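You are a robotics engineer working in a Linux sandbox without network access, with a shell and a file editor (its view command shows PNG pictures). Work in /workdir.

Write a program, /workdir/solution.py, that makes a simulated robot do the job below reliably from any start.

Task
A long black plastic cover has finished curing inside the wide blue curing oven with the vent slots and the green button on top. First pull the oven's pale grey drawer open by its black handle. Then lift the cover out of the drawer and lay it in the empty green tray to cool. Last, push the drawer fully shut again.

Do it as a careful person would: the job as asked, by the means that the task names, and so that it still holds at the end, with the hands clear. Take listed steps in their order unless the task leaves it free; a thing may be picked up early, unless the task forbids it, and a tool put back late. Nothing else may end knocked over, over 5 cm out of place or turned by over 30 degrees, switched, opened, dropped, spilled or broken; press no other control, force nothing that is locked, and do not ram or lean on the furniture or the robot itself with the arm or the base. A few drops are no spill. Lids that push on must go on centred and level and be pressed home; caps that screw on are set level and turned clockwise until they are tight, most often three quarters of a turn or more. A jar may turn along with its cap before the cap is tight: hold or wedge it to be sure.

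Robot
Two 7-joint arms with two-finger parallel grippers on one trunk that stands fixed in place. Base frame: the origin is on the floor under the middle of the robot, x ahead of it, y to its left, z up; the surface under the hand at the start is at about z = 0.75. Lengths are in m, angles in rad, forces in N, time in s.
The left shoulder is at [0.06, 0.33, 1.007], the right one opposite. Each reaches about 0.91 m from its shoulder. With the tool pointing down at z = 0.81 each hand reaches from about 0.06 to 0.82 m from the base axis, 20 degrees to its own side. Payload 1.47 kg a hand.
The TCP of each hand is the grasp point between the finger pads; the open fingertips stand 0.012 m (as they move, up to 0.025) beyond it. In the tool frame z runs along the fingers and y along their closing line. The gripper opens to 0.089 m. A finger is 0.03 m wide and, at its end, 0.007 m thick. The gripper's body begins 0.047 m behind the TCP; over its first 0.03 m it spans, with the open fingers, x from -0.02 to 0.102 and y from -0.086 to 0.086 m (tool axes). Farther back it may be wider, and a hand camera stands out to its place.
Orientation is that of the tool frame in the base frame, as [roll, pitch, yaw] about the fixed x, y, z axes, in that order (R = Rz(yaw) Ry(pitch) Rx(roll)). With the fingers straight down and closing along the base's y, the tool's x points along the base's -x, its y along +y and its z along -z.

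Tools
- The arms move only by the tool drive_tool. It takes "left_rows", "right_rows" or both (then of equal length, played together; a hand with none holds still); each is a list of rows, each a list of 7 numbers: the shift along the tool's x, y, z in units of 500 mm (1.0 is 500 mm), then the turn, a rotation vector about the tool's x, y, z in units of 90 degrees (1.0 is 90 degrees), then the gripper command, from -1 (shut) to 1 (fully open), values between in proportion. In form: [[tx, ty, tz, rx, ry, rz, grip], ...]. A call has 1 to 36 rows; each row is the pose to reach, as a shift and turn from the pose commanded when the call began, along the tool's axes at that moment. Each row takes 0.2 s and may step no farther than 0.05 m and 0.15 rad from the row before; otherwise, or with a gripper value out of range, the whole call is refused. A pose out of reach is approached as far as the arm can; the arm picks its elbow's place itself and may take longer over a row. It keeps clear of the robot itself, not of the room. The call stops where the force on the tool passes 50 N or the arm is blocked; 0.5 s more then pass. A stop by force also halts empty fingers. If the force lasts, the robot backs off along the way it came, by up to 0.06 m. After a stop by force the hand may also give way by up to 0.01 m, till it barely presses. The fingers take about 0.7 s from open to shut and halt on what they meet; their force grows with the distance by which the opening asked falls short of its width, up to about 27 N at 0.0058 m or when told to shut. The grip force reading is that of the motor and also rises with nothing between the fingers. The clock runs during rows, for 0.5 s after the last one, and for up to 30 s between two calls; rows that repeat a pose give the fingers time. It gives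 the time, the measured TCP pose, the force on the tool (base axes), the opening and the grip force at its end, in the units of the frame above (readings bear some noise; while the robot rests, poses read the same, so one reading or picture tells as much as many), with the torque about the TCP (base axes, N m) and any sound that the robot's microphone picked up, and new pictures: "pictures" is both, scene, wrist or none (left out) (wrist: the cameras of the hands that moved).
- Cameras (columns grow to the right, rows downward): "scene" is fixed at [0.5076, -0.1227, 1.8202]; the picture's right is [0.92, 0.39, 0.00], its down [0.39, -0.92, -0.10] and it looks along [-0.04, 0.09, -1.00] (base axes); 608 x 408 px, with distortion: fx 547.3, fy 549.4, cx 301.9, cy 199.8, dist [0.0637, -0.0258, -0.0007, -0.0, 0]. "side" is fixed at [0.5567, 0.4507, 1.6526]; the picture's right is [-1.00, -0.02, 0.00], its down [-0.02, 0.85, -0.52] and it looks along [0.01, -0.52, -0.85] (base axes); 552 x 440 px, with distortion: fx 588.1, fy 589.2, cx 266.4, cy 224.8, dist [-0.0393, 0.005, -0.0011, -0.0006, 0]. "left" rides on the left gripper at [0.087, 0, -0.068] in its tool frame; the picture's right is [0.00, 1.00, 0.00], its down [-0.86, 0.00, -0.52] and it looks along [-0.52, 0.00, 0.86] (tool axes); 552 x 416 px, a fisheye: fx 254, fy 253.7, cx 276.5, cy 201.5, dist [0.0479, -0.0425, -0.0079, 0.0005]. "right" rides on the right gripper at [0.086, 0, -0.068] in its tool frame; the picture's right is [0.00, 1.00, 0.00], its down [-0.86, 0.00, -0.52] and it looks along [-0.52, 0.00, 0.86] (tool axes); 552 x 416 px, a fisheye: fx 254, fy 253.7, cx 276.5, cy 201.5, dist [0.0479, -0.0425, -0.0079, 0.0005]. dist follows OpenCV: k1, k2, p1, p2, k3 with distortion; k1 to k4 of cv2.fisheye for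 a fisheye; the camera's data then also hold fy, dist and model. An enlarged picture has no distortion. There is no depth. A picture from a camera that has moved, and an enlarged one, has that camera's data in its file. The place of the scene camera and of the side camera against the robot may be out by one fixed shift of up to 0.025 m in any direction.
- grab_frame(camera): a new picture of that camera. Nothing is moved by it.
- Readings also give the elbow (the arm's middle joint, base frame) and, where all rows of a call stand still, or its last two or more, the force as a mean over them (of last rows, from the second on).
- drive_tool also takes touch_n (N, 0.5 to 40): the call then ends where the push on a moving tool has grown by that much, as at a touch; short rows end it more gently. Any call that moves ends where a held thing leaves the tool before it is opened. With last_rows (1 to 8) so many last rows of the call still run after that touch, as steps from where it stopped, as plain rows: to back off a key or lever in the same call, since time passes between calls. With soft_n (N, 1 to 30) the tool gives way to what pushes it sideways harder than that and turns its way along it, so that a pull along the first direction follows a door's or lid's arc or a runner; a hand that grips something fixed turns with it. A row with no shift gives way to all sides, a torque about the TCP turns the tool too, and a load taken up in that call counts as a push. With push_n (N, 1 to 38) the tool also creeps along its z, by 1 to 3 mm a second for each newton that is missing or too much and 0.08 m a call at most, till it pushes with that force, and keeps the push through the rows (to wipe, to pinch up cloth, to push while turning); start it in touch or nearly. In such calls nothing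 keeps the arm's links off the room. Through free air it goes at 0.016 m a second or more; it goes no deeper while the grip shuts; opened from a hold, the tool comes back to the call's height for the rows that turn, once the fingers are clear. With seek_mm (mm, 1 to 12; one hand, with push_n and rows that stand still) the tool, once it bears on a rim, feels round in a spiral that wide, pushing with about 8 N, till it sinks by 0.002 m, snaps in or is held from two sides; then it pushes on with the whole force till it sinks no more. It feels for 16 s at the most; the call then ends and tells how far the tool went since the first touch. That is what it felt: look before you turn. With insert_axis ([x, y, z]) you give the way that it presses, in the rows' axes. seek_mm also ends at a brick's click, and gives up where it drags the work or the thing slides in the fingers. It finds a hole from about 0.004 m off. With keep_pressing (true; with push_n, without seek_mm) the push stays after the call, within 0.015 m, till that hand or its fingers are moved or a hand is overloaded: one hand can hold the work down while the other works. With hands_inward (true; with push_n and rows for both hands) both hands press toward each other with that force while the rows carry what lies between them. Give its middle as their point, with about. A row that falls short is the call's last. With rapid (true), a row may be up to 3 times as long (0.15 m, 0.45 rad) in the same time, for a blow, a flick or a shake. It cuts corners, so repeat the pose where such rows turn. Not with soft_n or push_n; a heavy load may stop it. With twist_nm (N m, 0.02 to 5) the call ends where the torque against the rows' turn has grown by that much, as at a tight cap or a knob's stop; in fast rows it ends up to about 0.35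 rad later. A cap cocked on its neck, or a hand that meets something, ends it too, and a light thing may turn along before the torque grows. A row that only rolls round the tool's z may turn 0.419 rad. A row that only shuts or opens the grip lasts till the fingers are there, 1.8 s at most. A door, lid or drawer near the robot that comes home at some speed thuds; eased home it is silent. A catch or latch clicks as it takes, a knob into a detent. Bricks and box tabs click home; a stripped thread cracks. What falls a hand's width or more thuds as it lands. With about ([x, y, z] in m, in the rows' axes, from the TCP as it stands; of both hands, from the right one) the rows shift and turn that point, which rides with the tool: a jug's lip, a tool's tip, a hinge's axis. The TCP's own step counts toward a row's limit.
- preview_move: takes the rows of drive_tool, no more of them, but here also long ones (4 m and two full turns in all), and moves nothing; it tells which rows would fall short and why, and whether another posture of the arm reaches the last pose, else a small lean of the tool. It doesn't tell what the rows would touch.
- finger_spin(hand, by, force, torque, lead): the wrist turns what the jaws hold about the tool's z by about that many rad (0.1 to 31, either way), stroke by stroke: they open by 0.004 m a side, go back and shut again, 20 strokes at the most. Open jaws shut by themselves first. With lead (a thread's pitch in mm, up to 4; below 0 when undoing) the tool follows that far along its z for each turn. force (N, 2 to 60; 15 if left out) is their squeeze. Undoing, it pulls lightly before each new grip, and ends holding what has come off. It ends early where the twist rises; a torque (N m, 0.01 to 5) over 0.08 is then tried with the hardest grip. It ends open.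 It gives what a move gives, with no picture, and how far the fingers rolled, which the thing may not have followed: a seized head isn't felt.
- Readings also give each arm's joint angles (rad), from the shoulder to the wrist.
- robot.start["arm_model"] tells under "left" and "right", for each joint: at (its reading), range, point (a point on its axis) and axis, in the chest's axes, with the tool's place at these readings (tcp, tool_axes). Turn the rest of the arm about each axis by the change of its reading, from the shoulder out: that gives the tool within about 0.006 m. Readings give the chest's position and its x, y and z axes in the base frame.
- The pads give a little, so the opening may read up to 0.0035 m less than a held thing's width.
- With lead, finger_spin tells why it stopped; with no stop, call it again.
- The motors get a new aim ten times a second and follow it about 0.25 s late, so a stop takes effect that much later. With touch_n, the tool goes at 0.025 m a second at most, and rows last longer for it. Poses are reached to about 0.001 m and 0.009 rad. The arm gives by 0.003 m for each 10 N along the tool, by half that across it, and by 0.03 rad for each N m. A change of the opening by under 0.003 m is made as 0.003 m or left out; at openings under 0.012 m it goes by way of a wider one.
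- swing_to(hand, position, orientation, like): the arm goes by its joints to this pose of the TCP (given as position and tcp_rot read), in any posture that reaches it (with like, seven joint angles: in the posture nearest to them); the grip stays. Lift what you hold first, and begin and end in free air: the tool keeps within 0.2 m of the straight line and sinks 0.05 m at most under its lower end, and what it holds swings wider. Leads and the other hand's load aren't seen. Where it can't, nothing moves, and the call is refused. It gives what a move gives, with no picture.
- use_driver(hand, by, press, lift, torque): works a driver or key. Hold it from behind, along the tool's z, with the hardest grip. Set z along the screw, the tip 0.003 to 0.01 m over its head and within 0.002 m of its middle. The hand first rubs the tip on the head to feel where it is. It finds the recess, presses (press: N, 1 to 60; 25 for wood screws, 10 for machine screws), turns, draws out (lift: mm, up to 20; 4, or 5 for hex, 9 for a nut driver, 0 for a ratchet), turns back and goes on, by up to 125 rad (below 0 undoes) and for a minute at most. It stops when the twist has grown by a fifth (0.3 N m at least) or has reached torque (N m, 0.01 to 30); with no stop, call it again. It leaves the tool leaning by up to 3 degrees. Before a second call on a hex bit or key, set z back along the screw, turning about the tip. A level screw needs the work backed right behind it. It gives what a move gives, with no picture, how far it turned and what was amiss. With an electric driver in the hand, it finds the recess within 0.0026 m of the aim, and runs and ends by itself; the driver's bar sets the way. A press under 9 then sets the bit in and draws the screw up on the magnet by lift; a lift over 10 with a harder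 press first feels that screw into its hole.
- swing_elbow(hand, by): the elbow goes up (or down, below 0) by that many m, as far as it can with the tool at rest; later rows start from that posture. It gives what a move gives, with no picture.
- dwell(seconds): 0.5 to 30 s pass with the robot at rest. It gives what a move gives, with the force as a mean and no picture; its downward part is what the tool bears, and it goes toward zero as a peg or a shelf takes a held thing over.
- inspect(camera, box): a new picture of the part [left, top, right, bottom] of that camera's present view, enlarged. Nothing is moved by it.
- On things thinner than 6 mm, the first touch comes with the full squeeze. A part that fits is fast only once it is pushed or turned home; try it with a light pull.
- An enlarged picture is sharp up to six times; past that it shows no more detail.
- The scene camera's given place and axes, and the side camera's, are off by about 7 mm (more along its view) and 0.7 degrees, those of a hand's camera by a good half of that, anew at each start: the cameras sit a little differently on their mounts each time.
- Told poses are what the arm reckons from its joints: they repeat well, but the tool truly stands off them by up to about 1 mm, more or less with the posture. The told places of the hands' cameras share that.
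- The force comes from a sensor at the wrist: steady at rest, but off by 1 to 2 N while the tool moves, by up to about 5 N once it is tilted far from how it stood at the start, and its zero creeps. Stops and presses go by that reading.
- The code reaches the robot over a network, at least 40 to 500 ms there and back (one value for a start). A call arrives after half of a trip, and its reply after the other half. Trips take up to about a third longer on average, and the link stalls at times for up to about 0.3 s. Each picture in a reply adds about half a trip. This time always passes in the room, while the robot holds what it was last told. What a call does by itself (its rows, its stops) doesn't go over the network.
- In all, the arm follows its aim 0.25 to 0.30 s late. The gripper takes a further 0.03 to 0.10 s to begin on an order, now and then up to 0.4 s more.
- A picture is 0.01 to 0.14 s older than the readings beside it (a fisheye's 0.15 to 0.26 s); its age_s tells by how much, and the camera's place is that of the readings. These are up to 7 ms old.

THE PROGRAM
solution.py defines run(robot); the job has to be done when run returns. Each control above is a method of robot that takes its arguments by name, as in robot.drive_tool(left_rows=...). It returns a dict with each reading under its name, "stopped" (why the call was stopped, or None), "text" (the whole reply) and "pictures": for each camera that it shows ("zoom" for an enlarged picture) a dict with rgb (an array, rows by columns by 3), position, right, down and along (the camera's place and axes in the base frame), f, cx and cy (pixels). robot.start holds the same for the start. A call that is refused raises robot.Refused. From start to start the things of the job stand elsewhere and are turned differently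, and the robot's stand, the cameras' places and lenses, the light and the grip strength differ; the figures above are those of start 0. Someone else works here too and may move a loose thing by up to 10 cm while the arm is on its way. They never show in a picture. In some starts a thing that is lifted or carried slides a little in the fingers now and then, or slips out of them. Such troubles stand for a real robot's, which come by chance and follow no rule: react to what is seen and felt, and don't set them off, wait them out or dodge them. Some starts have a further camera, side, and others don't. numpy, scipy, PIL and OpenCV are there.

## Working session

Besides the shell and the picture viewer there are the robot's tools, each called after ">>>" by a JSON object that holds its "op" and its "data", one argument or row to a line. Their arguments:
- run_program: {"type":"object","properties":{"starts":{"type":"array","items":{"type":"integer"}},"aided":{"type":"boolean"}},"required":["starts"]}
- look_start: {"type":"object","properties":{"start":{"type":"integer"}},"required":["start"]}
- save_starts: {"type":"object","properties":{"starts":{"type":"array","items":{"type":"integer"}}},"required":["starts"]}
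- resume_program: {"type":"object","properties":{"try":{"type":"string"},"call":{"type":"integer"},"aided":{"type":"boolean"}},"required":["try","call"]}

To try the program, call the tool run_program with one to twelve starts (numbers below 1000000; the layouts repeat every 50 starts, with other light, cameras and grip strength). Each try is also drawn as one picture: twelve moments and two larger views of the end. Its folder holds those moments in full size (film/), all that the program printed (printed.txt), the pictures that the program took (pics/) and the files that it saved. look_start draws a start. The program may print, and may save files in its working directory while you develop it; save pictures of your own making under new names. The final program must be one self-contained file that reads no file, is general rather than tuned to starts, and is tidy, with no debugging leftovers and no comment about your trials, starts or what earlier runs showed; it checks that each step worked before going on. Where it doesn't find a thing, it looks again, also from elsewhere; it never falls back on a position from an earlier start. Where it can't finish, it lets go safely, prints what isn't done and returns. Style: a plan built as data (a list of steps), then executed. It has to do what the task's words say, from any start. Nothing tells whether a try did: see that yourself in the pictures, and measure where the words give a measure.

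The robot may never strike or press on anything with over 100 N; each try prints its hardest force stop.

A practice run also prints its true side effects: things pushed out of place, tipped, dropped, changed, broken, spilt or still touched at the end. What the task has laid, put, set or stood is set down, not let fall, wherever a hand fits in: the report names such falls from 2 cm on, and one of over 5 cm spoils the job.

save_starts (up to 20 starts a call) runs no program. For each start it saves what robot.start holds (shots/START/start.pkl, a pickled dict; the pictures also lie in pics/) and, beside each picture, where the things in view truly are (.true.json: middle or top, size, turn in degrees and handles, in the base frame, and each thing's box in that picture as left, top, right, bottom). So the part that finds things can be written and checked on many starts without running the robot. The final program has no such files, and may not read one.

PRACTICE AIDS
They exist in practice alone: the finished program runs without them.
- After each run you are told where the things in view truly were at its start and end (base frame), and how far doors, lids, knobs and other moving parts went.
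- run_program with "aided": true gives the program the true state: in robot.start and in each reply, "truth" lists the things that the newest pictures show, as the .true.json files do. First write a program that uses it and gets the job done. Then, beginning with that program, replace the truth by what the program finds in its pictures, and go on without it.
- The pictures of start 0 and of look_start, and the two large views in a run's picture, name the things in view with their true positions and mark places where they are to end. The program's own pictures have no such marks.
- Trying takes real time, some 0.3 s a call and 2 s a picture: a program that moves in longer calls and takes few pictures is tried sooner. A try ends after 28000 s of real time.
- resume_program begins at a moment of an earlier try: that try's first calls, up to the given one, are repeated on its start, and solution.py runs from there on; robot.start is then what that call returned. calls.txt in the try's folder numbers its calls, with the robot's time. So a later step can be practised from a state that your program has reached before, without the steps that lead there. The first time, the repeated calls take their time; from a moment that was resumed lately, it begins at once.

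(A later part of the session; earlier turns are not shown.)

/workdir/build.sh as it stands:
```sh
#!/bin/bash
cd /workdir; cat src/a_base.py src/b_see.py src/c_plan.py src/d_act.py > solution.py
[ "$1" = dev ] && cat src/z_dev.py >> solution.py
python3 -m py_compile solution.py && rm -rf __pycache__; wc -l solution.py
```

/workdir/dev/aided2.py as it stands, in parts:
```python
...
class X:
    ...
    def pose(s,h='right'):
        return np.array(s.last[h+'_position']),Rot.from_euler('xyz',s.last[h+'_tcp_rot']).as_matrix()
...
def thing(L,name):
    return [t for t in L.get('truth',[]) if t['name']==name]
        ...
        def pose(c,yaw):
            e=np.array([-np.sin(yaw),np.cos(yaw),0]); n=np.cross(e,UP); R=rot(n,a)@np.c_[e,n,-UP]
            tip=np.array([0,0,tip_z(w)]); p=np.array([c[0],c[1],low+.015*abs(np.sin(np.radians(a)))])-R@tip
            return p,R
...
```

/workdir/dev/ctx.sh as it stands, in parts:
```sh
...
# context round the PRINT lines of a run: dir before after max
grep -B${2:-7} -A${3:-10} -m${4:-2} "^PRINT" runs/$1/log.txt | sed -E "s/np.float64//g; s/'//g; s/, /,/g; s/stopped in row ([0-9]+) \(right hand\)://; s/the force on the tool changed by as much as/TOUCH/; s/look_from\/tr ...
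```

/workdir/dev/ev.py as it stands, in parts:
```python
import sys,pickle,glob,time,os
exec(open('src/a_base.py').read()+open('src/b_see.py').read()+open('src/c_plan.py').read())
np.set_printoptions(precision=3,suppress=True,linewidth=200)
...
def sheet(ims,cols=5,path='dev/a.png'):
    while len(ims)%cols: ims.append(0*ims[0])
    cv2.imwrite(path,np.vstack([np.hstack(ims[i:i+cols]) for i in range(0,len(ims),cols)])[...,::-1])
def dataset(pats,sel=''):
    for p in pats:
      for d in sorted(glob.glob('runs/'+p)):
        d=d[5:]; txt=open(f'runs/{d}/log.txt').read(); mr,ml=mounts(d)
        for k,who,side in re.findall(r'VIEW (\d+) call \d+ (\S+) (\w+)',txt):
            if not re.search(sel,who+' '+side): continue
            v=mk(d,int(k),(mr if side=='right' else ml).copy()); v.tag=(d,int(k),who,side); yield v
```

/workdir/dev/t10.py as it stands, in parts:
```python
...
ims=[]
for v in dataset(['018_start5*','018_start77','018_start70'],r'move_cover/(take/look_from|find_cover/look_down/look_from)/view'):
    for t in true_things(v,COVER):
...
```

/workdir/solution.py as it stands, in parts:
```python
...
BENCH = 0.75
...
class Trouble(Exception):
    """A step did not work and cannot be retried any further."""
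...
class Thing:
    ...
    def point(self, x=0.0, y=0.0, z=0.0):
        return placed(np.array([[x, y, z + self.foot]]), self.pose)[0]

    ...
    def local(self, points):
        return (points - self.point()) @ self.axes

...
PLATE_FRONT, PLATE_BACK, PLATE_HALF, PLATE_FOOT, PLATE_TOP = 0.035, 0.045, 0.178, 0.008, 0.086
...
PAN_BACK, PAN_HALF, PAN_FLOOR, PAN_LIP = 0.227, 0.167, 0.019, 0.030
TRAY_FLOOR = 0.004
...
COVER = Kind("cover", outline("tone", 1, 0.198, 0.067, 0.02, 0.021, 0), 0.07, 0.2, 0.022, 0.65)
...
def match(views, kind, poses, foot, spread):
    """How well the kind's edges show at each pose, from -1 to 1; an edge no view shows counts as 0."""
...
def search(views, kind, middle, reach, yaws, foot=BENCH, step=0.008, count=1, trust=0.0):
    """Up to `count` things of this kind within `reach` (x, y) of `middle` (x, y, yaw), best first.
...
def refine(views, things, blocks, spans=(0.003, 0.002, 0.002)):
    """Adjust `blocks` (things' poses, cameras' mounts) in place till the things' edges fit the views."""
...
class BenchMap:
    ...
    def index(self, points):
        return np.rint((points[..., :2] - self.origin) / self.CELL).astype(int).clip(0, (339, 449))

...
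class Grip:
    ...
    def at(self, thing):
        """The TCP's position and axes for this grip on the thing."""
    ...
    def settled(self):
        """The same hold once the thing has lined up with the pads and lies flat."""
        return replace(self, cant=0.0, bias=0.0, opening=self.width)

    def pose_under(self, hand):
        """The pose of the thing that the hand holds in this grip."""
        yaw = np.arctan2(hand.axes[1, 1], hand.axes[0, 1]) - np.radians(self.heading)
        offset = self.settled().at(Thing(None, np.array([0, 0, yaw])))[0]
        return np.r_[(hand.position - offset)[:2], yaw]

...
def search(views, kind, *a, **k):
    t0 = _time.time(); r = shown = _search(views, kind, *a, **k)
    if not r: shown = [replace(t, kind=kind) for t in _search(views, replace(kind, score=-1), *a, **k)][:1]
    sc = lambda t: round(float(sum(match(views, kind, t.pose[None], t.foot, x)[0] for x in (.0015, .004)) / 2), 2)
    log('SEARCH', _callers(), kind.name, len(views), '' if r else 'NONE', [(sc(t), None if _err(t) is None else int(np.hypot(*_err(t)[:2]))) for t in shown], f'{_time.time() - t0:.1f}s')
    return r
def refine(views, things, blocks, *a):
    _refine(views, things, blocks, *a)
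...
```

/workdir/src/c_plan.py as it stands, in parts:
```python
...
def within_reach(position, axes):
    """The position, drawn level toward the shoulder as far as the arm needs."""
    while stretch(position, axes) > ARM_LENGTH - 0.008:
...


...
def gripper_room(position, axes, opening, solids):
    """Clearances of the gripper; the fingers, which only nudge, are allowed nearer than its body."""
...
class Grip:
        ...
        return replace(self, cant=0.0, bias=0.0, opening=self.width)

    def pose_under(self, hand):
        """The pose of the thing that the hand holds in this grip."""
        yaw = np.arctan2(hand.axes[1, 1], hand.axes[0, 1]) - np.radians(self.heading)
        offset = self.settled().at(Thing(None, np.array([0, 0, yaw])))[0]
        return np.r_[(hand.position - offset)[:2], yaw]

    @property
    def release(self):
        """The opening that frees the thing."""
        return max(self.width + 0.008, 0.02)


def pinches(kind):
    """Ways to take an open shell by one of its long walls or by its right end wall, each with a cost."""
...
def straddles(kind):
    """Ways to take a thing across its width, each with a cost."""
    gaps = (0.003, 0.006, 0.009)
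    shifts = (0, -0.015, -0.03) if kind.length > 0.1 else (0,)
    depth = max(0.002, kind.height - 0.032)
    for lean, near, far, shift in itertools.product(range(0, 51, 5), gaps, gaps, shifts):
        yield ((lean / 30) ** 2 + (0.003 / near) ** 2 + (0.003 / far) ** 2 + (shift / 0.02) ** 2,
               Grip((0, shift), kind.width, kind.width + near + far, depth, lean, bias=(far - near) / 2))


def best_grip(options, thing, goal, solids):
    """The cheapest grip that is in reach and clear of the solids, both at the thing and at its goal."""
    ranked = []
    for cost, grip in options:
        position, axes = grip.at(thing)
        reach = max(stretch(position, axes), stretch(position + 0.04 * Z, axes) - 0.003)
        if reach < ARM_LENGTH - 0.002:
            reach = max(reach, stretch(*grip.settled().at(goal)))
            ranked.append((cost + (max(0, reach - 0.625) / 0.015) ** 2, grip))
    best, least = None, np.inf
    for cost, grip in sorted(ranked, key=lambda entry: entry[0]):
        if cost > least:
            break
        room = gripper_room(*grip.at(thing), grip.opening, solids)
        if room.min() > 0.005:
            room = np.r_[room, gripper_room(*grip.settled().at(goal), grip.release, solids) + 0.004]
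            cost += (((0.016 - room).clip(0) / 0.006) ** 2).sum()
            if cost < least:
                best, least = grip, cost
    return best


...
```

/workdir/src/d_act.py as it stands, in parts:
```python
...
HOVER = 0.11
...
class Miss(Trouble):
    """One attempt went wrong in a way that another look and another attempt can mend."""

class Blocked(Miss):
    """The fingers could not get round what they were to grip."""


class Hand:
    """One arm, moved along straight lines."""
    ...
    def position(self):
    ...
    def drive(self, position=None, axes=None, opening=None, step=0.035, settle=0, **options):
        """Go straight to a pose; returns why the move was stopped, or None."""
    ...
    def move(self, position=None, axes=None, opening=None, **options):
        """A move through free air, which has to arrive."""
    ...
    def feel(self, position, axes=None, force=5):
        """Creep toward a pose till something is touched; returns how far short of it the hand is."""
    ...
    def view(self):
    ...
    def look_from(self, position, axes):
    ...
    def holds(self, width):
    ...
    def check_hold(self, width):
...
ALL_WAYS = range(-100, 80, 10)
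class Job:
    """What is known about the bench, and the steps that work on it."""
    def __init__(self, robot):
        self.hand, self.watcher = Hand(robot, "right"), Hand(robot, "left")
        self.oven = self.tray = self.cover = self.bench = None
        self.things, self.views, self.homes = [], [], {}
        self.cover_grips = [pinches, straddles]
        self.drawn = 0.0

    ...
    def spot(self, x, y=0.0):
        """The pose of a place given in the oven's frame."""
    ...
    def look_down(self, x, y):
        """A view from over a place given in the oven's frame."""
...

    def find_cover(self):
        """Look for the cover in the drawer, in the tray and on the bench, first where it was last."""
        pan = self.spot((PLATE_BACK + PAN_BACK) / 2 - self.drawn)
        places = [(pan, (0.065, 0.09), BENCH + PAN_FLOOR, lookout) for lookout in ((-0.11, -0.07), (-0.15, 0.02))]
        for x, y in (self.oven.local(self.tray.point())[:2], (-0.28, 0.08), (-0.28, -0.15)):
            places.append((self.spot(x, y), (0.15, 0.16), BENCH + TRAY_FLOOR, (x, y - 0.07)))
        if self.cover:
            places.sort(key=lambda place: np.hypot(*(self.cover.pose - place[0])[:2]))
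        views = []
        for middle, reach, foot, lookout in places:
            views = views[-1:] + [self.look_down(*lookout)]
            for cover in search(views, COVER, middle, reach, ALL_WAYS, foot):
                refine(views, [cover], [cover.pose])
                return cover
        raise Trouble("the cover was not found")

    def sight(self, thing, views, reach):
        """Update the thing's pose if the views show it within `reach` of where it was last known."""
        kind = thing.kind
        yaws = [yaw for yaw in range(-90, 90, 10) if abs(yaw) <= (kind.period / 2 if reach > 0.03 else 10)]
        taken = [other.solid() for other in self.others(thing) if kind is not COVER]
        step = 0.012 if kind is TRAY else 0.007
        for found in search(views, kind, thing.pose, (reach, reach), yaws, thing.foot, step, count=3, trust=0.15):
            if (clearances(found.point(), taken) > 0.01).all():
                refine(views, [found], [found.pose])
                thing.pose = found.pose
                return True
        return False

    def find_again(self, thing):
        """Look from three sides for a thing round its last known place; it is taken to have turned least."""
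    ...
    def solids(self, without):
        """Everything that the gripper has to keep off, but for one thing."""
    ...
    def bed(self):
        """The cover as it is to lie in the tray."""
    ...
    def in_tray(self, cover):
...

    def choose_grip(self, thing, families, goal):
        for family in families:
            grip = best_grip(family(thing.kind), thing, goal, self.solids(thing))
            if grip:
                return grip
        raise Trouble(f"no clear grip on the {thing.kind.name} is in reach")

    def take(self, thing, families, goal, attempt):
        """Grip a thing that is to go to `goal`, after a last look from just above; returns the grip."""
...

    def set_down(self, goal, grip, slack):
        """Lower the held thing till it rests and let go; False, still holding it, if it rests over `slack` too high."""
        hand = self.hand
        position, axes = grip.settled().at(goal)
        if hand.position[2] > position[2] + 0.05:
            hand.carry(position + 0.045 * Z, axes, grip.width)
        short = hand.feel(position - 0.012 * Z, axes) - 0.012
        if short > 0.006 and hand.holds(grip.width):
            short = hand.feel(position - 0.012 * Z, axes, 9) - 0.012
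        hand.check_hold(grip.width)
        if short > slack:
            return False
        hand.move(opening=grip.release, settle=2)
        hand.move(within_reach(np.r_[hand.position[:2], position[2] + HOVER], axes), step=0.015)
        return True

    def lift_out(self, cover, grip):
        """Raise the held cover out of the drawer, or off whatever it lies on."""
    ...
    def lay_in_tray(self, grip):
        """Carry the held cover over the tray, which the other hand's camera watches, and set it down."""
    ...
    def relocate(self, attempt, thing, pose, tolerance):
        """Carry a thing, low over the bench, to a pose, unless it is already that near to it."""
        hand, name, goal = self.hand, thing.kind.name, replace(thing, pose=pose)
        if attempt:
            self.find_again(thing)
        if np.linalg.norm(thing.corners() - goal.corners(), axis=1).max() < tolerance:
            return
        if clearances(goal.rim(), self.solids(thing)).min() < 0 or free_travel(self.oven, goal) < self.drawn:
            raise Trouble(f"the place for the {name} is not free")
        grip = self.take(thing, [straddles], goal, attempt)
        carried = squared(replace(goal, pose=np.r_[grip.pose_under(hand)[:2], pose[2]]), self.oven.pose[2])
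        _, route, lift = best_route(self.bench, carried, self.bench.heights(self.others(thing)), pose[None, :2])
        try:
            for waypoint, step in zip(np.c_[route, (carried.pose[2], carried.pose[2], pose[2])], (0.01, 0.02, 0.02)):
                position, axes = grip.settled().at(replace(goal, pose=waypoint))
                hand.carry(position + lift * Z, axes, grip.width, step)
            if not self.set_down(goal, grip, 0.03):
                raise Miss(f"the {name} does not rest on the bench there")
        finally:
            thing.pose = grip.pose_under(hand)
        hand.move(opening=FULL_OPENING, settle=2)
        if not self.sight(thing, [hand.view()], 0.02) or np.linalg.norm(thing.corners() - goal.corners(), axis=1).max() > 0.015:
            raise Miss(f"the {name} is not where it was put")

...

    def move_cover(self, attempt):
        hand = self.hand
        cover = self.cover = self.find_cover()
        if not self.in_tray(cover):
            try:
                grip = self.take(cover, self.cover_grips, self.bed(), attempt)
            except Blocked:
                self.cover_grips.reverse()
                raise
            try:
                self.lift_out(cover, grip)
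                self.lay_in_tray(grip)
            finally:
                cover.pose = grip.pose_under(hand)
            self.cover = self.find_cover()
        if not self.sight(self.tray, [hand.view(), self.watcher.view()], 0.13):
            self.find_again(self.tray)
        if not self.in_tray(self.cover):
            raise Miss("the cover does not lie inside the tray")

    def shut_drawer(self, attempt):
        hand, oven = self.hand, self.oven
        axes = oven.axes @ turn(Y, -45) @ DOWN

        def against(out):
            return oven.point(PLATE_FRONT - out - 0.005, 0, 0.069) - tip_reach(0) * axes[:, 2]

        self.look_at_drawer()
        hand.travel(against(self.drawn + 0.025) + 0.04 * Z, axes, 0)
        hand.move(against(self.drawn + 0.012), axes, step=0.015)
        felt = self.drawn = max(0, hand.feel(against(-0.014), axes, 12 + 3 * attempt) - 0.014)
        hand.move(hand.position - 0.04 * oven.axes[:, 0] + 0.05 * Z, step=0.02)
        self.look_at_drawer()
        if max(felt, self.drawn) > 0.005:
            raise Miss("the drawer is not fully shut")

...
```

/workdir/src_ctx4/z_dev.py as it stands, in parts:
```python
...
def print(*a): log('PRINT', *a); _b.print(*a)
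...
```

```bash
cd /workdir && python3 - <<'EOF'
p='src/d_act.py'; s=open(p).read()
a=s.index("    def find_cover(self):"); b=s.index("    def sight(self")
s=s[:a]+'''    def find_cover(self):
        """Look for the cover in the drawer, in the tray and on the things between, first where it was last."""
        pan = self.spot((PLATE_BACK + PAN_BACK) / 2 - self.drawn)
        places = [(pan, (0.065, 0.09), [PAN_FLOOR], lookout) for lookout in ((-0.11, -0.07), (-0.15, 0.02))]
        for x, y in (self.oven.local(self.tray.point())[:2], (-0.28, 0.08), (-0.28, -0.15)):
            places.append((self.spot(x, y), (0.15, 0.16), [TRAY_FLOOR, 0.016, 0.028], (x, y - 0.07)))
        if self.cover:
            places.sort(key=lambda place: np.hypot(*(self.cover.pose - place[0])[:2]))
        views = []
        for middle, reach, feet, lookout in places:
            views = views[-1:] + [self.look_down(*lookout)]
            found = [cover for foot in feet for cover in search(views, COVER, middle, reach, ALL_WAYS, BENCH + foot)]
            if found:
                cover = max(found, key=lambda cover: match(views, COVER, cover.pose[None], cover.foot, 0.0015)[0])
                refine(views, [cover], [cover.pose])
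                return cover
        raise Trouble("the cover was not found")

'''+s[b:]
a=s.index("    def move_cover(self"); b=s.index("    def shut_drawer(self")
s=s[:a]+'''    def move_cover(self, attempt):
        hand = self.hand
        cover = self.cover = self.find_cover()
        try:
            grip = self.take(cover, self.cover_grips, self.bed(), attempt)
        except Blocked:
            self.cover_grips.reverse()
            raise
        try:
            self.lift_out(cover, grip)
            self.lay_in_tray(grip)
        finally:
            cover.pose = grip.pose_under(hand)
        self.cover = self.find_cover()
        if not self.sight(self.tray, [hand.view(), self.watcher.view()], 0.13):
            self.find_again(self.tray)
        if not self.in_tray(self.cover):
            raise Miss("the cover does not lie inside the tray")

'''+s[b:]
open(p,'w').write(s)
EOF
cat > dev/drop.py <<'EOF'
_lay = Job.lay_in_tray
_DONE = []
def _drop(self, grip):
    if not _DONE:
        _DONE.append(1)
        hand = self.hand; p, a = grip.settled().at(self.bed()); p[2] = hand.position[2]
        f = {0.753: 0.45, 0.803: 0.55, 0.853: 0.25}[min((0.753, 0.803, 0.853), key=lambda h: abs(h - self.oven.pose[0]))]
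        hand.move(hand.position + f * (p - hand.position), a)
        hand.drive(opening=0.02, settle=2); hand.drive(opening=0, settle=2); hand.check_hold(grip.width)
    _lay(self, grip)
Job.lay_in_tray = _drop
EOF
./build.sh dev && cat dev/drop.py >> solution.py
```

```text
1185 solution.py
```

>>> {"op": "run_program", "data": {
  "starts": [102,111,162,119],
  "aided": true
}}

```text
start 102: the program ran to its end; ended at 166 s after 74 calls; force stops 0; side effects: none; picture: runs/022_start102/film.png
truly, at the start (base frame, m): curing box drawer middle [0.888, -0.07, 0.784], slid to 0.0 (shut 0.0, open 0.17); black yoke cover middle [0.925, -0.082, 0.78], turned -74.0 degrees; green pass tray top [0.332, 0.1, 0.754], turned 0.0 degrees; board brush middle [0.522, 0.08, 0.767], turned -90.0 degrees; green pass tray middle [0.332, 0.1, 0.765], turned 0.0 degrees; alcohol pad middle [0.588, 0.05, 0.757], turned -90.0 degrees; driver board middle [0.364, -0.19, 0.762], turned -88.0 degrees; lamp head middle [0.542, -0.15, 0.778], turned -82.0 degrees; lamp head middle [0.552, -0.225, 0.778], turned -100.0 degrees; white-dot hub bearing middle [0.69, 0.265, 0.775], slid to 0.0 (shut 0.0, open 0.007); white-dot spindle hub middle [0.69, 0.265, 0.761], turned -90.0 degrees; sponge middle [0.517, -0.045, 0.765]; yellow-dot hub bearing middle [0.695, 0.325, 0.775], slid to 0.0 (shut 0.0, open 0.007); yellow-dot spindle hub middle [0.695, 0.325, 0.761], turned -90.0 degrees; white spacer middle [0.728, 0.212, 0.768], turned -90.0 degrees; red-dot hub bearing middle [0.69, 0.385, 0.775], slid to 0.0 (shut 0.0, open 0.007)
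truly, at the end (base frame, m): curing box drawer middle [0.888, -0.07, 0.784], slid to -0.0 (shut 0.0, open 0.17); black yoke cover middle [0.329, 0.1, 0.765], turned -90.0 degrees; green pass tray top [0.332, 0.1, 0.754], turned 0.0 degrees; lamp head middle [0.552, -0.225, 0.778], turned -100.0 degrees; lamp head middle [0.542, -0.15, 0.778], turned -82.0 degrees; driver board middle [0.364, -0.19, 0.762], turned -88.0 degrees; sponge middle [0.519, -0.047, 0.765]; lamp head middle [0.575, 0.495, 0.778], turned -84.0 degrees; lamp head middle [0.57, 0.565, 0.778], turned -84.0 degrees; motor lead middle [0.385, -0.638, 0.764]; green pass tray middle [0.332, 0.1, 0.765], turned 0.0 degrees
truly, parts that move: curing box drawer slides from 0 (shut) to 170 (open) mm: 0 at the start, 0 to 170 on the way, -0 at the end; white-dot hub bearing slides from 0 (shut) to 7 (open) mm: 0 at the start, 0 to 0 on the way, 0 at the end; yellow-dot hub bearing slides from 0 (shut) to 7 (open) mm: 0 at the start, 0 to 0 on the way, 0 at the end; red-dot hub bearing slides from 0 (shut) to 7 (open) mm: 0 at the start, 0 to 0 on the way, 0 at the end; motor pinion turns from 0 (shut) to 360 (open) degrees: -0 at the start, -0 to -0 on the way, -0 at the end; curing box start button slides from 0 (shut) to 4 (open) mm: -0 at the start, -0 to -0 on the way, -0 at the end; press ram slides from 0 (shut) to 50 (open) mm: 0 at the start, 0 to 0 on the way, 0 at the end; press lever turns from 0 (shut) to 110 (open) degrees: -0 at the start, -0 to -0 on the way, -0 at the end
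lay the cover in the green tray: the thing slipped out of the fingers

start 111: the program ran to its end; ended at 147 s after 74 calls; force stops 0; side effects: none; picture: runs/022_start111/film.png
truly, at the start (base frame, m): curing box drawer middle [0.838, -0.07, 0.784], slid to 0.0 (shut 0.0, open 0.17); black yoke cover middle [0.895, -0.039, 0.78], turned 75.0 degrees; green pass tray top [0.283, 0.1, 0.754], turned 0.0 degrees; board brush middle [0.473, 0.08, 0.767], turned -90.0 degrees; lamp head middle [0.493, -0.15, 0.778], turned -82.0 degrees; lamp head middle [0.503, -0.225, 0.778], turned -100.0 degrees; alcohol pad middle [0.539, 0.05, 0.757], turned -90.0 degrees; sponge middle [0.468, -0.045, 0.765]; green pass tray middle [0.283, 0.1, 0.765], turned 0.0 degrees; driver board middle [0.315, -0.19, 0.762], turned -88.0 degrees; white-dot hub bearing middle [0.64, 0.265, 0.775], slid to 0.0 (shut 0.0, open 0.007); white-dot spindle hub middle [0.64, 0.265, 0.761], turned -90.0 degrees; white spacer middle [0.678, 0.212, 0.768], turned -90.0 degrees; yellow-dot hub bearing middle [0.645, 0.325, 0.775], slid to 0.0 (shut 0.0, open 0.007); white spacer middle [0.699, 0.249, 0.768], turned -90.0 degrees; yellow-dot spindle hub middle [0.645, 0.325, 0.761], turned -90.0 degrees
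truly, at the end (base frame, m): curing box drawer middle [0.838, -0.07, 0.784], slid to -0.0 (shut 0.0, open 0.17); black yoke cover middle [0.282, 0.102, 0.765], turned 90.0 degrees; green pass tray top [0.283, 0.1, 0.754], turned 0.0 degrees; lamp head middle [0.503, -0.225, 0.778], turned -100.0 degrees; lamp head middle [0.493, -0.15, 0.778], turned -82.0 degrees; driver board middle [0.315, -0.19, 0.762], turned -88.0 degrees; sponge middle [0.467, -0.044, 0.765]; lamp head middle [0.525, 0.495, 0.778], turned -84.0 degrees; lamp head middle [0.52, 0.565, 0.778], turned -84.0 degrees; curing box start button middle [0.84, -0.19, 0.88], slid to -0.0 (shut 0.0, open 0.004); green pass tray middle [0.283, 0.1, 0.765], turned 0.0 degrees; motor lead middle [0.335, -0.638, 0.764]
truly, parts that move: curing box drawer slides from 0 (shut) to 170 (open) mm: 0 at the start, 0 to 170 on the way, -0 at the end; white-dot hub bearing slides from 0 (shut) to 7 (open) mm: 0 at the start, 0 to 0 on the way, 0 at the end; yellow-dot hub bearing slides from 0 (shut) to 7 (open) mm: 0 at the start, 0 to 0 on the way, 0 at the end; motor pinion turns from 0 (shut) to 360 (open) degrees: -0 at the start, -0 to -0 on the way, -0 at the end; red-dot hub bearing slides from 0 (shut) to 7 (open) mm: 0 at the start, 0 to 0 on the way, 0 at the end; curing box start button slides from 0 (shut) to 4 (open) mm: -0 at the start, -0 to -0 on the way, -0 at the end; press ram slides from 0 (shut) to 50 (open) mm: 0 at the start, 0 to 0 on the way, 0 at the end; press lever turns from 0 (shut) to 110 (open) degrees: -0 at the start, -0 to -0 on the way, -0 at the end
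lay the cover in the green tray: the thing slipped out of the fingers

start 162: the program ran to its end; ended at 181 s after 86 calls; force stops 0; side effects: none; picture: runs/022_start162/film.png
truly, at the start (base frame, m): curing box drawer middle [0.938, -0.12, 0.784], slid to 0.0 (shut 0.0, open 0.17); green pass tray top [0.42, 0.004, 0.754], turned 0.0 degrees; driver board middle [0.452, -0.286, 0.762], turned -88.0 degrees; green pass tray middle [0.42, 0.004, 0.765], turned 0.0 degrees; board brush middle [0.61, -0.016, 0.767], turned -90.0 degrees; lamp head middle [0.63, -0.246, 0.778], turned -82.0 degrees; lamp head middle [0.64, -0.321, 0.778], turned -100.0 degrees; sponge middle [0.605, -0.141, 0.765]; white-dot hub bearing middle [0.74, 0.215, 0.775], slid to 0.0 (shut 0.0, open 0.007); alcohol pad middle [0.676, -0.046, 0.757], turned -90.0 degrees; white-dot spindle hub middle [0.74, 0.215, 0.761], turned -90.0 degrees; yellow-dot hub bearing middle [0.745, 0.275, 0.775], slid to 0.0 (shut 0.0, open 0.007); white spacer middle [0.778, 0.162, 0.768], turned -90.0 degrees; yellow-dot spindle hub middle [0.745, 0.275, 0.761], turned -90.0 degrees; red-dot hub bearing middle [0.74, 0.335, 0.775], slid to 0.0 (shut 0.0, open 0.007)
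truly, at the end (base frame, m): curing box drawer middle [0.773, -0.12, 0.784], slid to 0.1657 (shut 0.0, open 0.17); black yoke cover middle [0.663, -0.111, 0.799], turned 93.0 degrees; green pass tray top [0.42, 0.004, 0.754], turned 0.0 degrees; board brush middle [0.609, -0.016, 0.767], turned -89.0 degrees; sponge middle [0.605, -0.141, 0.765]; alcohol pad middle [0.676, -0.046, 0.757], turned -90.0 degrees; lamp head middle [0.63, -0.246, 0.778], turned -82.0 degrees; green pass tray middle [0.42, 0.004, 0.765], turned 0.0 degrees; lamp head middle [0.64, -0.321, 0.778], turned -100.0 degrees; driver board middle [0.452, -0.286, 0.762], turned -88.0 degrees; white spacer middle [0.778, 0.162, 0.768], turned -90.0 degrees; lid middle [0.865, 0.115, 0.791], turned -90.0 degrees; parts tub middle [0.865, 0.115, 0.771], turned -90.0 degrees; white-dot hub bearing middle [0.74, 0.215, 0.775], slid to 0.0 (shut 0.0, open 0.007); curing box start button middle [0.94, -0.24, 0.88], slid to -0.0 (shut 0.0, open 0.004); white-dot spindle hub middle [0.74, 0.215, 0.761], turned -90.0 degrees
truly, parts that move: curing box drawer slides from 0 (shut) to 170 (open) mm: 0 at the start, 0 to 170 on the way, 165.7 at the end; white-dot hub bearing slides from 0 (shut) to 7 (open) mm: 0 at the start, 0 to 0 on the way, 0 at the end; yellow-dot hub bearing slides from 0 (shut) to 7 (open) mm: 0 at the start, 0 to 0 on the way, 0 at the end; red-dot hub bearing slides from 0 (shut) to 7 (open) mm: 0 at the start, 0 to 0 on the way, 0 at the end; motor pinion turns from 0 (shut) to 360 (open) degrees: -0 at the start, -0 to -0 on the way, -0 at the end; curing box start button slides from 0 (shut) to 4 (open) mm: -0 at the start, -0 to -0 on the way, -0 at the end; press ram slides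 from 0 (shut) to 50 (open) mm: 0 at the start, 0 to 0 on the way, 0 at the end; press lever turns from 0 (shut) to 110 (open) degrees: -0 at the start, -0 to -0 on the way, -0 at the end
lay the cover in the green tray: the thing slipped out of the fingers
lay the cover in the green tray: the cover is not where it was
lay the cover in the green tray: the cover is not where it was
lay the cover in the green tray: the cover is not where it was
lay the cover in the green tray: the cover is not where it was
lay the cover in the green tray: the fingers missed the cover
lay the cover in the green tray: the cover is not where it was
Not done: lay the cover in the green tray
Not done: push the drawer shut
Not done: take the hand clear

start 119: the program ran to its end; ended at 190 s after 96 calls; force stops 0; side effects: tray pass was pushed out of place; picture: runs/022_start119/film.png
truly, at the start (base frame, m): curing box drawer middle [0.888, -0.07, 0.784], slid to 0.0 (shut 0.0, open 0.17); black yoke cover middle [0.925, -0.07, 0.78], turned -90.0 degrees; green pass tray top [0.37, 0.061, 0.754], turned 0.0 degrees; driver board middle [0.402, -0.229, 0.762], turned -88.0 degrees; green pass tray middle [0.37, 0.061, 0.765], turned 0.0 degrees; lamp head middle [0.58, -0.189, 0.778], turned -82.0 degrees; board brush middle [0.56, 0.041, 0.767], turned -90.0 degrees; sponge middle [0.555, -0.084, 0.765]; lamp head middle [0.59, -0.264, 0.778], turned -100.0 degrees; alcohol pad middle [0.626, 0.011, 0.757], turned -90.0 degrees; white-dot hub bearing middle [0.69, 0.265, 0.775], slid to 0.0 (shut 0.0, open 0.007); white-dot spindle hub middle [0.69, 0.265, 0.761], turned -90.0 degrees; yellow-dot hub bearing middle [0.695, 0.325, 0.775], slid to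 0.0 (shut 0.0, open 0.007); white spacer middle [0.728, 0.212, 0.768], turned -90.0 degrees; yellow-dot spindle hub middle [0.695, 0.325, 0.761], turned -90.0 degrees; white spacer middle [0.749, 0.249, 0.768], turned -90.0 degrees
truly, at the end (base frame, m): curing box drawer middle [0.719, -0.07, 0.784], slid to 0.1696 (shut 0.0, open 0.17); black yoke cover middle [0.38, 0.062, 0.785], turned -90.0 degrees; green pass tray top [0.291, 0.13, 0.755], turned 1.0 degrees; alcohol pad middle [0.626, 0.011, 0.757], turned -90.0 degrees; sponge middle [0.549, -0.086, 0.765]; board brush middle [0.562, 0.041, 0.767], turned -92.0 degrees; lamp head middle [0.58, -0.189, 0.778], turned -82.0 degrees; curing box start button middle [0.89, -0.19, 0.88], slid to -0.0 (shut 0.0, open 0.004); lamp head middle [0.59, -0.264, 0.778], turned -100.0 degrees; lid middle [0.815, 0.165, 0.791], turned -90.0 degrees; parts tub middle [0.815, 0.165, 0.771], turned -90.0 degrees; white spacer middle [0.728, 0.212, 0.768], turned -90.0 degrees; white-dot hub bearing middle [0.69, 0.265, 0.775], slid to 0.0 (shut 0.0, open 0.007); white spacer middle [0.749, 0.249, 0.768], turned -90.0 degrees; driver board middle [0.402, -0.229, 0.762], turned -88.0 degrees; white-dot spindle hub middle [0.69, 0.265, 0.761], turned -90.0 degrees
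truly, parts that move: curing box drawer slides from 0 (shut) to 170 (open) mm: 0 at the start, 0 to 170 on the way, 169.6 at the end; white-dot hub bearing slides from 0 (shut) to 7 (open) mm: 0 at the start, 0 to 0 on the way, 0 at the end; yellow-dot hub bearing slides from 0 (shut) to 7 (open) mm: 0 at the start, 0 to 0 on the way, 0 at the end; motor pinion turns from 0 (shut) to 360 (open) degrees: -0 at the start, -0 to -0 on the way, -0 at the end; curing box start button slides from 0 (shut) to 4 (open) mm: -0 at the start, -0 to -0 on the way, -0 at the end; press ram slides from 0 (shut) to 50 (open) mm: 0 at the start, 0 to 0 on the way, 0 at the end; press lever turns from 0 (shut) to 110 (open) degrees: -0 at the start, -0 to -0 on the way, -0 at the end; red-dot hub bearing slides from 0 (shut) to 7 (open) mm: 0 at the start, 0 to 0 on the way, 0 at the end
lay the cover in the green tray: the thing slipped out of the fingers
lay the cover in the green tray: stopped in row 8 (right hand): the held thing left the tool; the commanded pose is now the measured one
lay the cover in the green tray: the fingers met something on their way down to the cover
lay the cover in the green tray: the thing slipped out of the fingers
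lay the cover in the green tray: the cover was not found
Not done: lay the cover in the green tray
Not done: push the drawer shut
Not done: take the hand clear
```

```bash
cd /workdir && grep -A200 -m1 "^PRINT" runs/022_start119/log.txt | sed -E "s/np.float64//g; s/'//g; s/, /,/g; s/look_from\/travel\///; s/move_cover\///; s/stopped in row ([0-9]+) \(right hand\)://" | cut -c1-150 | grep -v "^VIEW" | head -90
```

```text
PRINT lay the cover in the green tray: the thing slipped out of the fingers
  39 80.9 let_go [0.5378,-0.096,0.9038] F [0.0,0.6,-0.8] w 0.0  
  40 81.9 let_go [0.5383,-0.0957,0.9202] F [-0.4,0.6,-0.8] w 0.0  
  41 85.8 find_cover/look_down/move [0.5223,-0.0594,0.9798] F [0.2,0.0,-0.2] w 0.0888  
SEARCH find_cover cover 1  [(0.69,29)] 0.5s
SEARCH find_cover cover 1  [(0.97,1)] 0.5s
SEARCH find_cover cover 1  [(0.81,1)] 0.5s
FIT [(cover,[0.5073,-0.0049,-0.0191],[1.3,-0.9,-1.1])] []
GRIP Grip(spot=(-0.034,0),width=0.003,opening=0.019,depth=0.005,lean=0,cant=(-2.5),bias=0.0,heading=0.0) (0.461,0.0119) 0.8s
  43 90.0 take/move [0.4593,-0.0048,0.9074] F [0.5,0.1,0.2] w 0.0888  
SEARCH take/sight cover 1  [(0.85,2)] 0.1s
FIT [(cover,[0.5062,-0.005,-0.0068],[0.2,-1.0,-0.4])] []
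  45 91.9 take/move [0.4747,-0.0045,0.9065] F [0.3,0.2,0.2] w 0.0189  
  46 93.3 take/move [0.4737,-0.0046,0.8465] F [0.2,0.3,0.5] w 0.0189  
  47 96.0 take/feel [0.4744,-0.0043,0.7971] F [-0.1,0.8,0.3] w 0.0189  
  48 97.6 take/move [0.4745,-0.0041,0.7976] F [-0.1,0.8,1.3] w 0.0048  
  49 99.1 lift_out/carry/move [0.4732,-0.0052,0.8162] F [0.6,0.5,-0.4] w 0.0033  
  50 101.4 lift_out/carry/move [0.4737,-0.0058,0.8532] F [0.2,-0.2,0.7] w 0.0  the held thing left the tool; the commanded  
PRINT lay the cover in the green tray:  the held thing left the tool; the commanded pose is now the measured one
  51 102.8 let_go [0.4736,-0.0057,0.8531] F [0.5,0.6,-0.2] w 0.0  
  52 104.5 let_go [0.4736,-0.0053,0.9209] F [0.4,0.7,0.2] w 0.0  
  53 106.1 find_cover/look_down/move [0.523,-0.0604,0.9796] F [0.2,-0.1,-0.2] w 0.0888  
SEARCH find_cover cover 1  [(0.88,13)] 0.5s
SEARCH find_cover cover 1  [(0.83,2)] 0.5s
SEARCH find_cover cover 1  [(0.66,6)] 0.5s
FIT [(cover,[0.4778,-0.0065,0.0028],[-13.2,0.5,0.2])] []
GRIP Grip(spot=(0.034,0),width=0.003,opening=0.019,depth=0.005,lean=0,cant=(0.0),bias=0.0,heading=0.0) (0.48,0.013) 0.5s
  55 109.4 take/move [0.4972,-0.0069,0.9489] F [0.5,-0.1,0.4] w 0.0888  
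  56 110.8 take/move [0.4966,-0.0055,0.8949] F [0.1,0.6,0.2] w 0.0888  
SEARCH take/sight cover 1  [(0.69,12)] 0.1s
FIT [(cover,[0.4771,-0.0057,-0.0012],[-13.9,1.3,-0.1])] []
  58 112.2 take/move [0.5099,-0.0056,0.8936] F [0.3,0.9,-0.1] w 0.0192  
  59 113.6 take/move [0.5091,-0.0059,0.8343] F [0.1,0.5,-0.3] w 0.0192  
  60 116.4 take/feel [0.5106,-0.0056,0.7971] F [-0.2,0.7,3.3] w 0.0196  the force on the tool changed by as much as 
PRINT lay the cover in the green tray: the fingers met something on their way down to the cover
  61 117.8 let_go [0.51,-0.0058,0.797] F [-0.1,0.8,2.9] w 0.0196  
  62 120.2 let_go [0.5092,-0.0055,0.9193] F [0.3,0.7,-0.4] w 0.0192  
  63 121.9 find_cover/look_down/move [0.5232,-0.0593,0.9804] F [0.1,0.1,-0.4] w 0.0888  
SEARCH find_cover cover 1  [(0.94,3)] 0.5s
SEARCH find_cover cover 1  [(0.94,1)] 0.5s
SEARCH find_cover cover 1  [(0.71,5)] 0.5s
FIT [(cover,[0.4804,-0.0068,0.0002],[-1.6,1.2,0.0])] []
GRIP Grip(spot=(0,0),width=0.07,opening=0.085,depth=0.002,lean=5,cant=0.0,bias=-0.0014999999999999996,heading=0.0) (0.443,0.0063) 0.6s
  65 125.6 take/move [0.4638,-0.0033,0.9495] F [0.0,0.9,0.0] w 0.0888  
  66 127.0 take/move [0.4635,-0.0036,0.8982] F [-0.1,0.4,0.0] w 0.0888  
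SEARCH take/sight cover 1  [(0.79,2)] 0.1s
FIT [(cover,[0.4796,-0.0069,-0.0001],[-2.4,1.1,-0.0])] []
  68 128.4 take/move [0.4786,-0.0034,0.8974] F [-0.1,0.7,0.0] w 0.0847  
  69 129.8 take/move [0.478,-0.0043,0.8374] F [0.1,0.5,0.0] w 0.0847  
  70 132.5 take/feel [0.4784,-0.0027,0.7873] F [0.0,0.8,0.1] w 0.0847  
  71 138.5 take/move [0.4782,-0.0028,0.788] F [-0.5,0.5,1.2] w 0.0762  
  72 140.0 lift_out/carry/move [0.4786,-0.0037,0.8067] F [0.0,0.4,-3.3] w 0.0762  
  73 144.4 lift_out/carry/move [0.4783,-0.0036,0.8971] F [0.5,0.5,-2.8] w 0.0762  
  74 146.3 _drop/lay_in_tray/carry/move [0.3673,0.0681,0.8986] F [-0.3,1.0,-3.1] w 0.0762  
SEARCH _drop/lay_in_tray/sight tray 1 NONE [(0.29,33)] 1.0s
  76 149.0 _drop/lay_in_tray/set_down/carry/move [0.3679,0.0654,0.8197] F [0.1,0.2,-3.2] w 0.0759  
  77 150.9 _drop/lay_in_tray/set_down/feel [0.3732,0.0674,0.8125] F [0.5,-5.1,25.2] w 0.0429  the force on the tool changed by as much as  
  78 152.1 _drop/lay_in_tray/set_down/feel [0.373,0.0691,0.8199] F [-6.0,-3.0,15.9] w 0.0352  the force on the tool changed by as much as  
  79 153.5 _drop/lay_in_tray/rise/move [0.373,0.0672,0.8892] F [0.2,0.4,-3.5] w 0.0233  
  80 154.3 _drop/lay_in_tray/carry/move [0.3679,0.0672,0.8966] F [0.0,0.4,-3.2] w 0.0233  
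PRINT lay the cover in the green tray: the thing slipped out of the fingers
  81 155.7 let_go [0.3682,0.0676,0.8974] F [0.1,0.7,-3.2] w 0.0233  
  82 159.1 let_go/feel [0.3681,0.0675,0.8396] F [0.1,0.5,-3.1] w 0.0233  the force on the tool changed by as much as 
  83 160.6 let_go [0.3682,0.0676,0.8398] F [0.5,0.6,0.3] w 0.0337  
  84 162.4 let_go [0.368,0.0677,0.9203] F [0.3,0.5,0.1] w 0.0337  
  85 164.0 find_cover/look_down/move [0.3671,-0.0071,0.9804] F [0.0,0.3,-0.2] w 0.0888  
SEARCH find_cover cover 1 NONE [(0.47,127)] 0.9s
SEARCH find_cover cover 1 NONE [(0.59,114)] 0.9s
SEARCH find_cover cover 1 NONE [(0.5,103)] 0.9s
  87 168.9 find_cover/look_down/move [0.5234,-0.0593,0.9784] F [0.1,0.7,0.3] w 0.0888  
SEARCH find_cover cover 2 NONE [(0.52,180)] 1.6s
SEARCH find_cover cover 2 NONE [(0.59,304)] 1.6s
SEARCH find_cover cover 2 NONE [(0.58,298)] 1.6s
  89 176.3 find_cover/look_down/move [0.5225,-0.2891,0.9798] F [0.1,0.3,-0.2] w 0.0888  
SEARCH find_cover cover 2 NONE [(0.5,361)] 1.8s
SEARCH find_cover cover 2 NONE [(0.48,357)] 1.7s
SEARCH find_cover cover 2 NONE [(0.51,351)] 1.7s
  91 184.2 find_cover/look_down/move [0.6926,-0.1396,0.9805] F [0.1,0.5,-0.2] w 0.0888  
SEARCH find_cover cover 2 NONE [(0.28,401)] 0.6s
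  93 186.7 find_cover/look_down/move [0.6535,-0.049,0.9797] F [0.2,0.4,0.1] w 0.0888  
SEARCH find_cover cover 2 NONE [(0.36,457)] 0.7s
PRINT lay the cover in the green tray: the cover was not found
  95 189.0 let_go [0.6537,-0.0494,0.9799] F [0.4,0.4,-0.2] w 0.0888  
  96 189.9 let_go [0.6537,-0.0493,0.9799] F [0.3,0.5,-0.1] w 0.0888  
PRINT Not done: lay the cover in the green tray
PRINT Not done: push the drawer shut
PRINT Not done: take the hand clear
```

View /workdir/runs/022_start119/film.png

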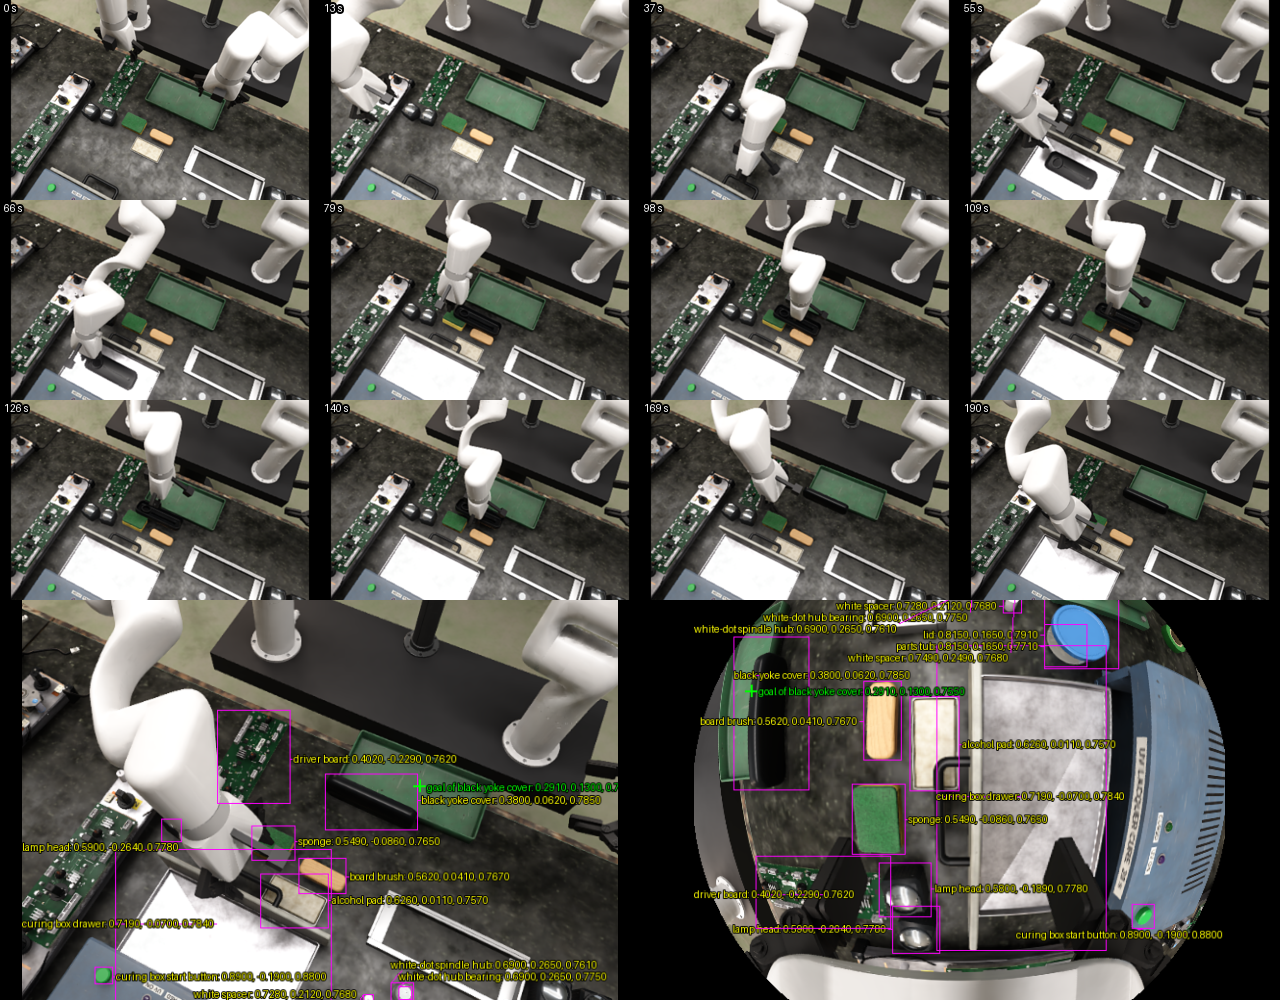

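```bash
cd /workdir && python3 - <<'EOF'
p='src/c_plan.py'; s=open(p).read()
s=s.replace('''    @property
    def release(self):''','''    @property
    def place(self):
        """What the grips on the same wall of a thing have in common."""
        return self.spot[0], self.heading

    @property
    def release(self):''')
s=s.replace('''    """Ways to take a thing across its width, each with a cost."""''','''    """Ways to take a thing across its width, each with a cost above that of a good pinch."""''')
s=s.replace("yield ((lean / 30) ** 2 + (0.003 / near) ** 2","yield (10 + (lean / 30) ** 2 + (0.003 / near) ** 2")
s=s.replace("        room = gripper_room(*grip.at(thing), grip.opening, solids)\n","        room = np.minimum(*(gripper_room(*grip.at(thing), opening, solids) for opening in (grip.opening, grip.width)))\n")
open(p,'w').write(s)
p='src/d_act.py'; s=open(p).read()
s=s.replace('''class Blocked(Miss):
    """The fingers could not get round what they were to grip."""


''','')
s=s.replace("        self.cover_grips = [pinches, straddles]\n","        self.failed_grips = []\n")
a=s.index("    def choose_grip(self"); b=s.index("    def set_down(self")
s=s[:a]+'''    def choose_grip(self, thing, goal):
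        """The best grip on the thing; one at a place where the fingers have failed counts as worse."""
        options = [*straddles(thing.kind), *(pinches(COVER) if thing.kind is COVER else ())]
        options = [(cost + 12 * self.failed_grips.count(grip.place), grip) for cost, grip in options]
        grip = best_grip(options, thing, goal, self.solids(thing))
        if not grip:
            raise Trouble(f"no clear grip on the {thing.kind.name} is in reach")
        return grip

    def take(self, thing, goal, attempt):
        """Grip a thing that is to go to `goal`, after a last look from just above; returns the grip."""
        hand, name = self.hand, thing.kind.name
        for _ in range(4):
            grip, before = self.choose_grip(thing, goal), thing.pose.copy()
            position, axes = grip.at(thing)
            view = hand.look_from(position + HOVER * Z - 0.015 * self.oven.axes[:, 0], axes)
            if not self.sight(thing, [view], 0.014):
                raise Miss(f"the {name} is not where it was")
            if np.hypot(*(thing.pose - before)[:2]) < 0.005 and abs(thing.pose[2] - before[2]) < 0.08:
                break
        position, axes = grip.at(thing)
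        position = position + (0, 0.0015, -0.0015)[attempt % 3] * axes[:, 1]
        hand.move(within_reach(position + HOVER * Z, axes), axes, grip.opening, settle=1)
        hand.move(position + 0.05 * Z, axes, step=0.02, settle=1)
        if hand.feel(position, axes) < 0.005 + 0.002 * min(attempt, 2):
            hand.move(opening=0, settle=2)
        if not hand.holds(grip.width):
            self.failed_grips.append(grip.place)
            raise Miss(f"the fingers did not get hold of the {name}")
        return grip

'''+s[b:]
s=s.replace("grip = self.take(thing, [straddles], goal, attempt)","grip = self.take(thing, goal, attempt)")
s=s.replace('''        try:
            grip = self.take(cover, self.cover_grips, self.bed(), attempt)
        except Blocked:
            self.cover_grips.reverse()
            raise
''','''        grip = self.take(cover, self.bed(), attempt)
''')
open(p,'w').write(s)
EOF
grep -n "Blocked\|cover_grips" src/*.py; grep -A200 -m1 "^PRINT" runs/022_start162/log.txt | grep -E "SEARCH|FIT|GRIP|PRINT|feel" | sed -E "s/np.float64//g; s/'//g; s/, /,/g; s/move_cover\///" | cut -c1-140 | head -24; cat > dev/tmp.py <<'EOF'
exec(open('dev/ev.py').read())
V=list(dataset(['022_start162'],'find_cover|take'))
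print([t for t in V[3].truth if 'yoke' in t['name']])
sheet([(255*(v.rgb/255.)**.7).astype(np.uint8) for v in V[2:5]],3)
EOF
python3 dev/tmp.py
```

```text
PRINT lay the cover in the green tray: the thing slipped out of the fingers
SEARCH find_cover cover 1 NONE [(0.57,197)] 0.4s
SEARCH find_cover cover 2 NONE [(0.38,200)] 0.7s
SEARCH find_cover cover 2 NONE [(0.56,26)] 1.8s
SEARCH find_cover cover 2 NONE [(0.53,7)] 1.7s
SEARCH find_cover cover 2 NONE [(0.61,5)] 1.7s
SEARCH find_cover cover 2 NONE [(0.58,2)] 1.7s
SEARCH find_cover cover 2 NONE [(0.61,9)] 1.8s
SEARCH find_cover cover 2  [(0.7,6)] 0.9s
FIT [(cover,[0.67,-0.1103,-0.011],[7.0,0.7,-3.6])] []
GRIP Grip(spot=(-0.034,0.02),width=0.003,opening=0.019,depth=0.005,lean=20,cant=(-2.5),bias=0.0,heading=0.0) (0.533,0.0142) 1.1s
SEARCH take/sight cover 1 NONE [(0.6,5)] 0.2s
PRINT lay the cover in the green tray: the cover is not where it was
SEARCH find_cover cover 1 NONE [(0.58,11)] 1.0s
SEARCH find_cover cover 1 NONE [(0.57,3)] 1.0s
SEARCH find_cover cover 1  [(0.68,6)] 0.5s
FIT [(cover,[0.6698,-0.1105,-0.0181],[6.8,0.5,-4.0])] []
GRIP Grip(spot=(-0.034,0.02),width=0.003,opening=0.019,depth=0.005,lean=20,cant=(-2.5),bias=0.0,heading=0.0) (0.533,0.0142) 1.1s
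SEARCH take/sight cover 1 NONE [(0.53,5)] 0.2s
PRINT lay the cover in the green tray: the cover is not where it was
SEARCH find_cover cover 1 NONE [(0.55,87)] 0.9s
SEARCH find_cover cover 1 NONE [(0.52,5)] 0.9s
SEARCH find_cover cover 1  [(0.73,5)] 0.4s
FIT [(cover,[0.6695,-0.1121,-0.0135],[6.5,-1.1,-3.8])] []
[{'name': 'black yoke cover', 'centre': [0.663, -0.111, 0.799], 'size': [0.2, 0.07, 0.022], 'yaw': 93.0, 'tilt': 50, 'foot_top_z': [0.76, 0.838]}]
```

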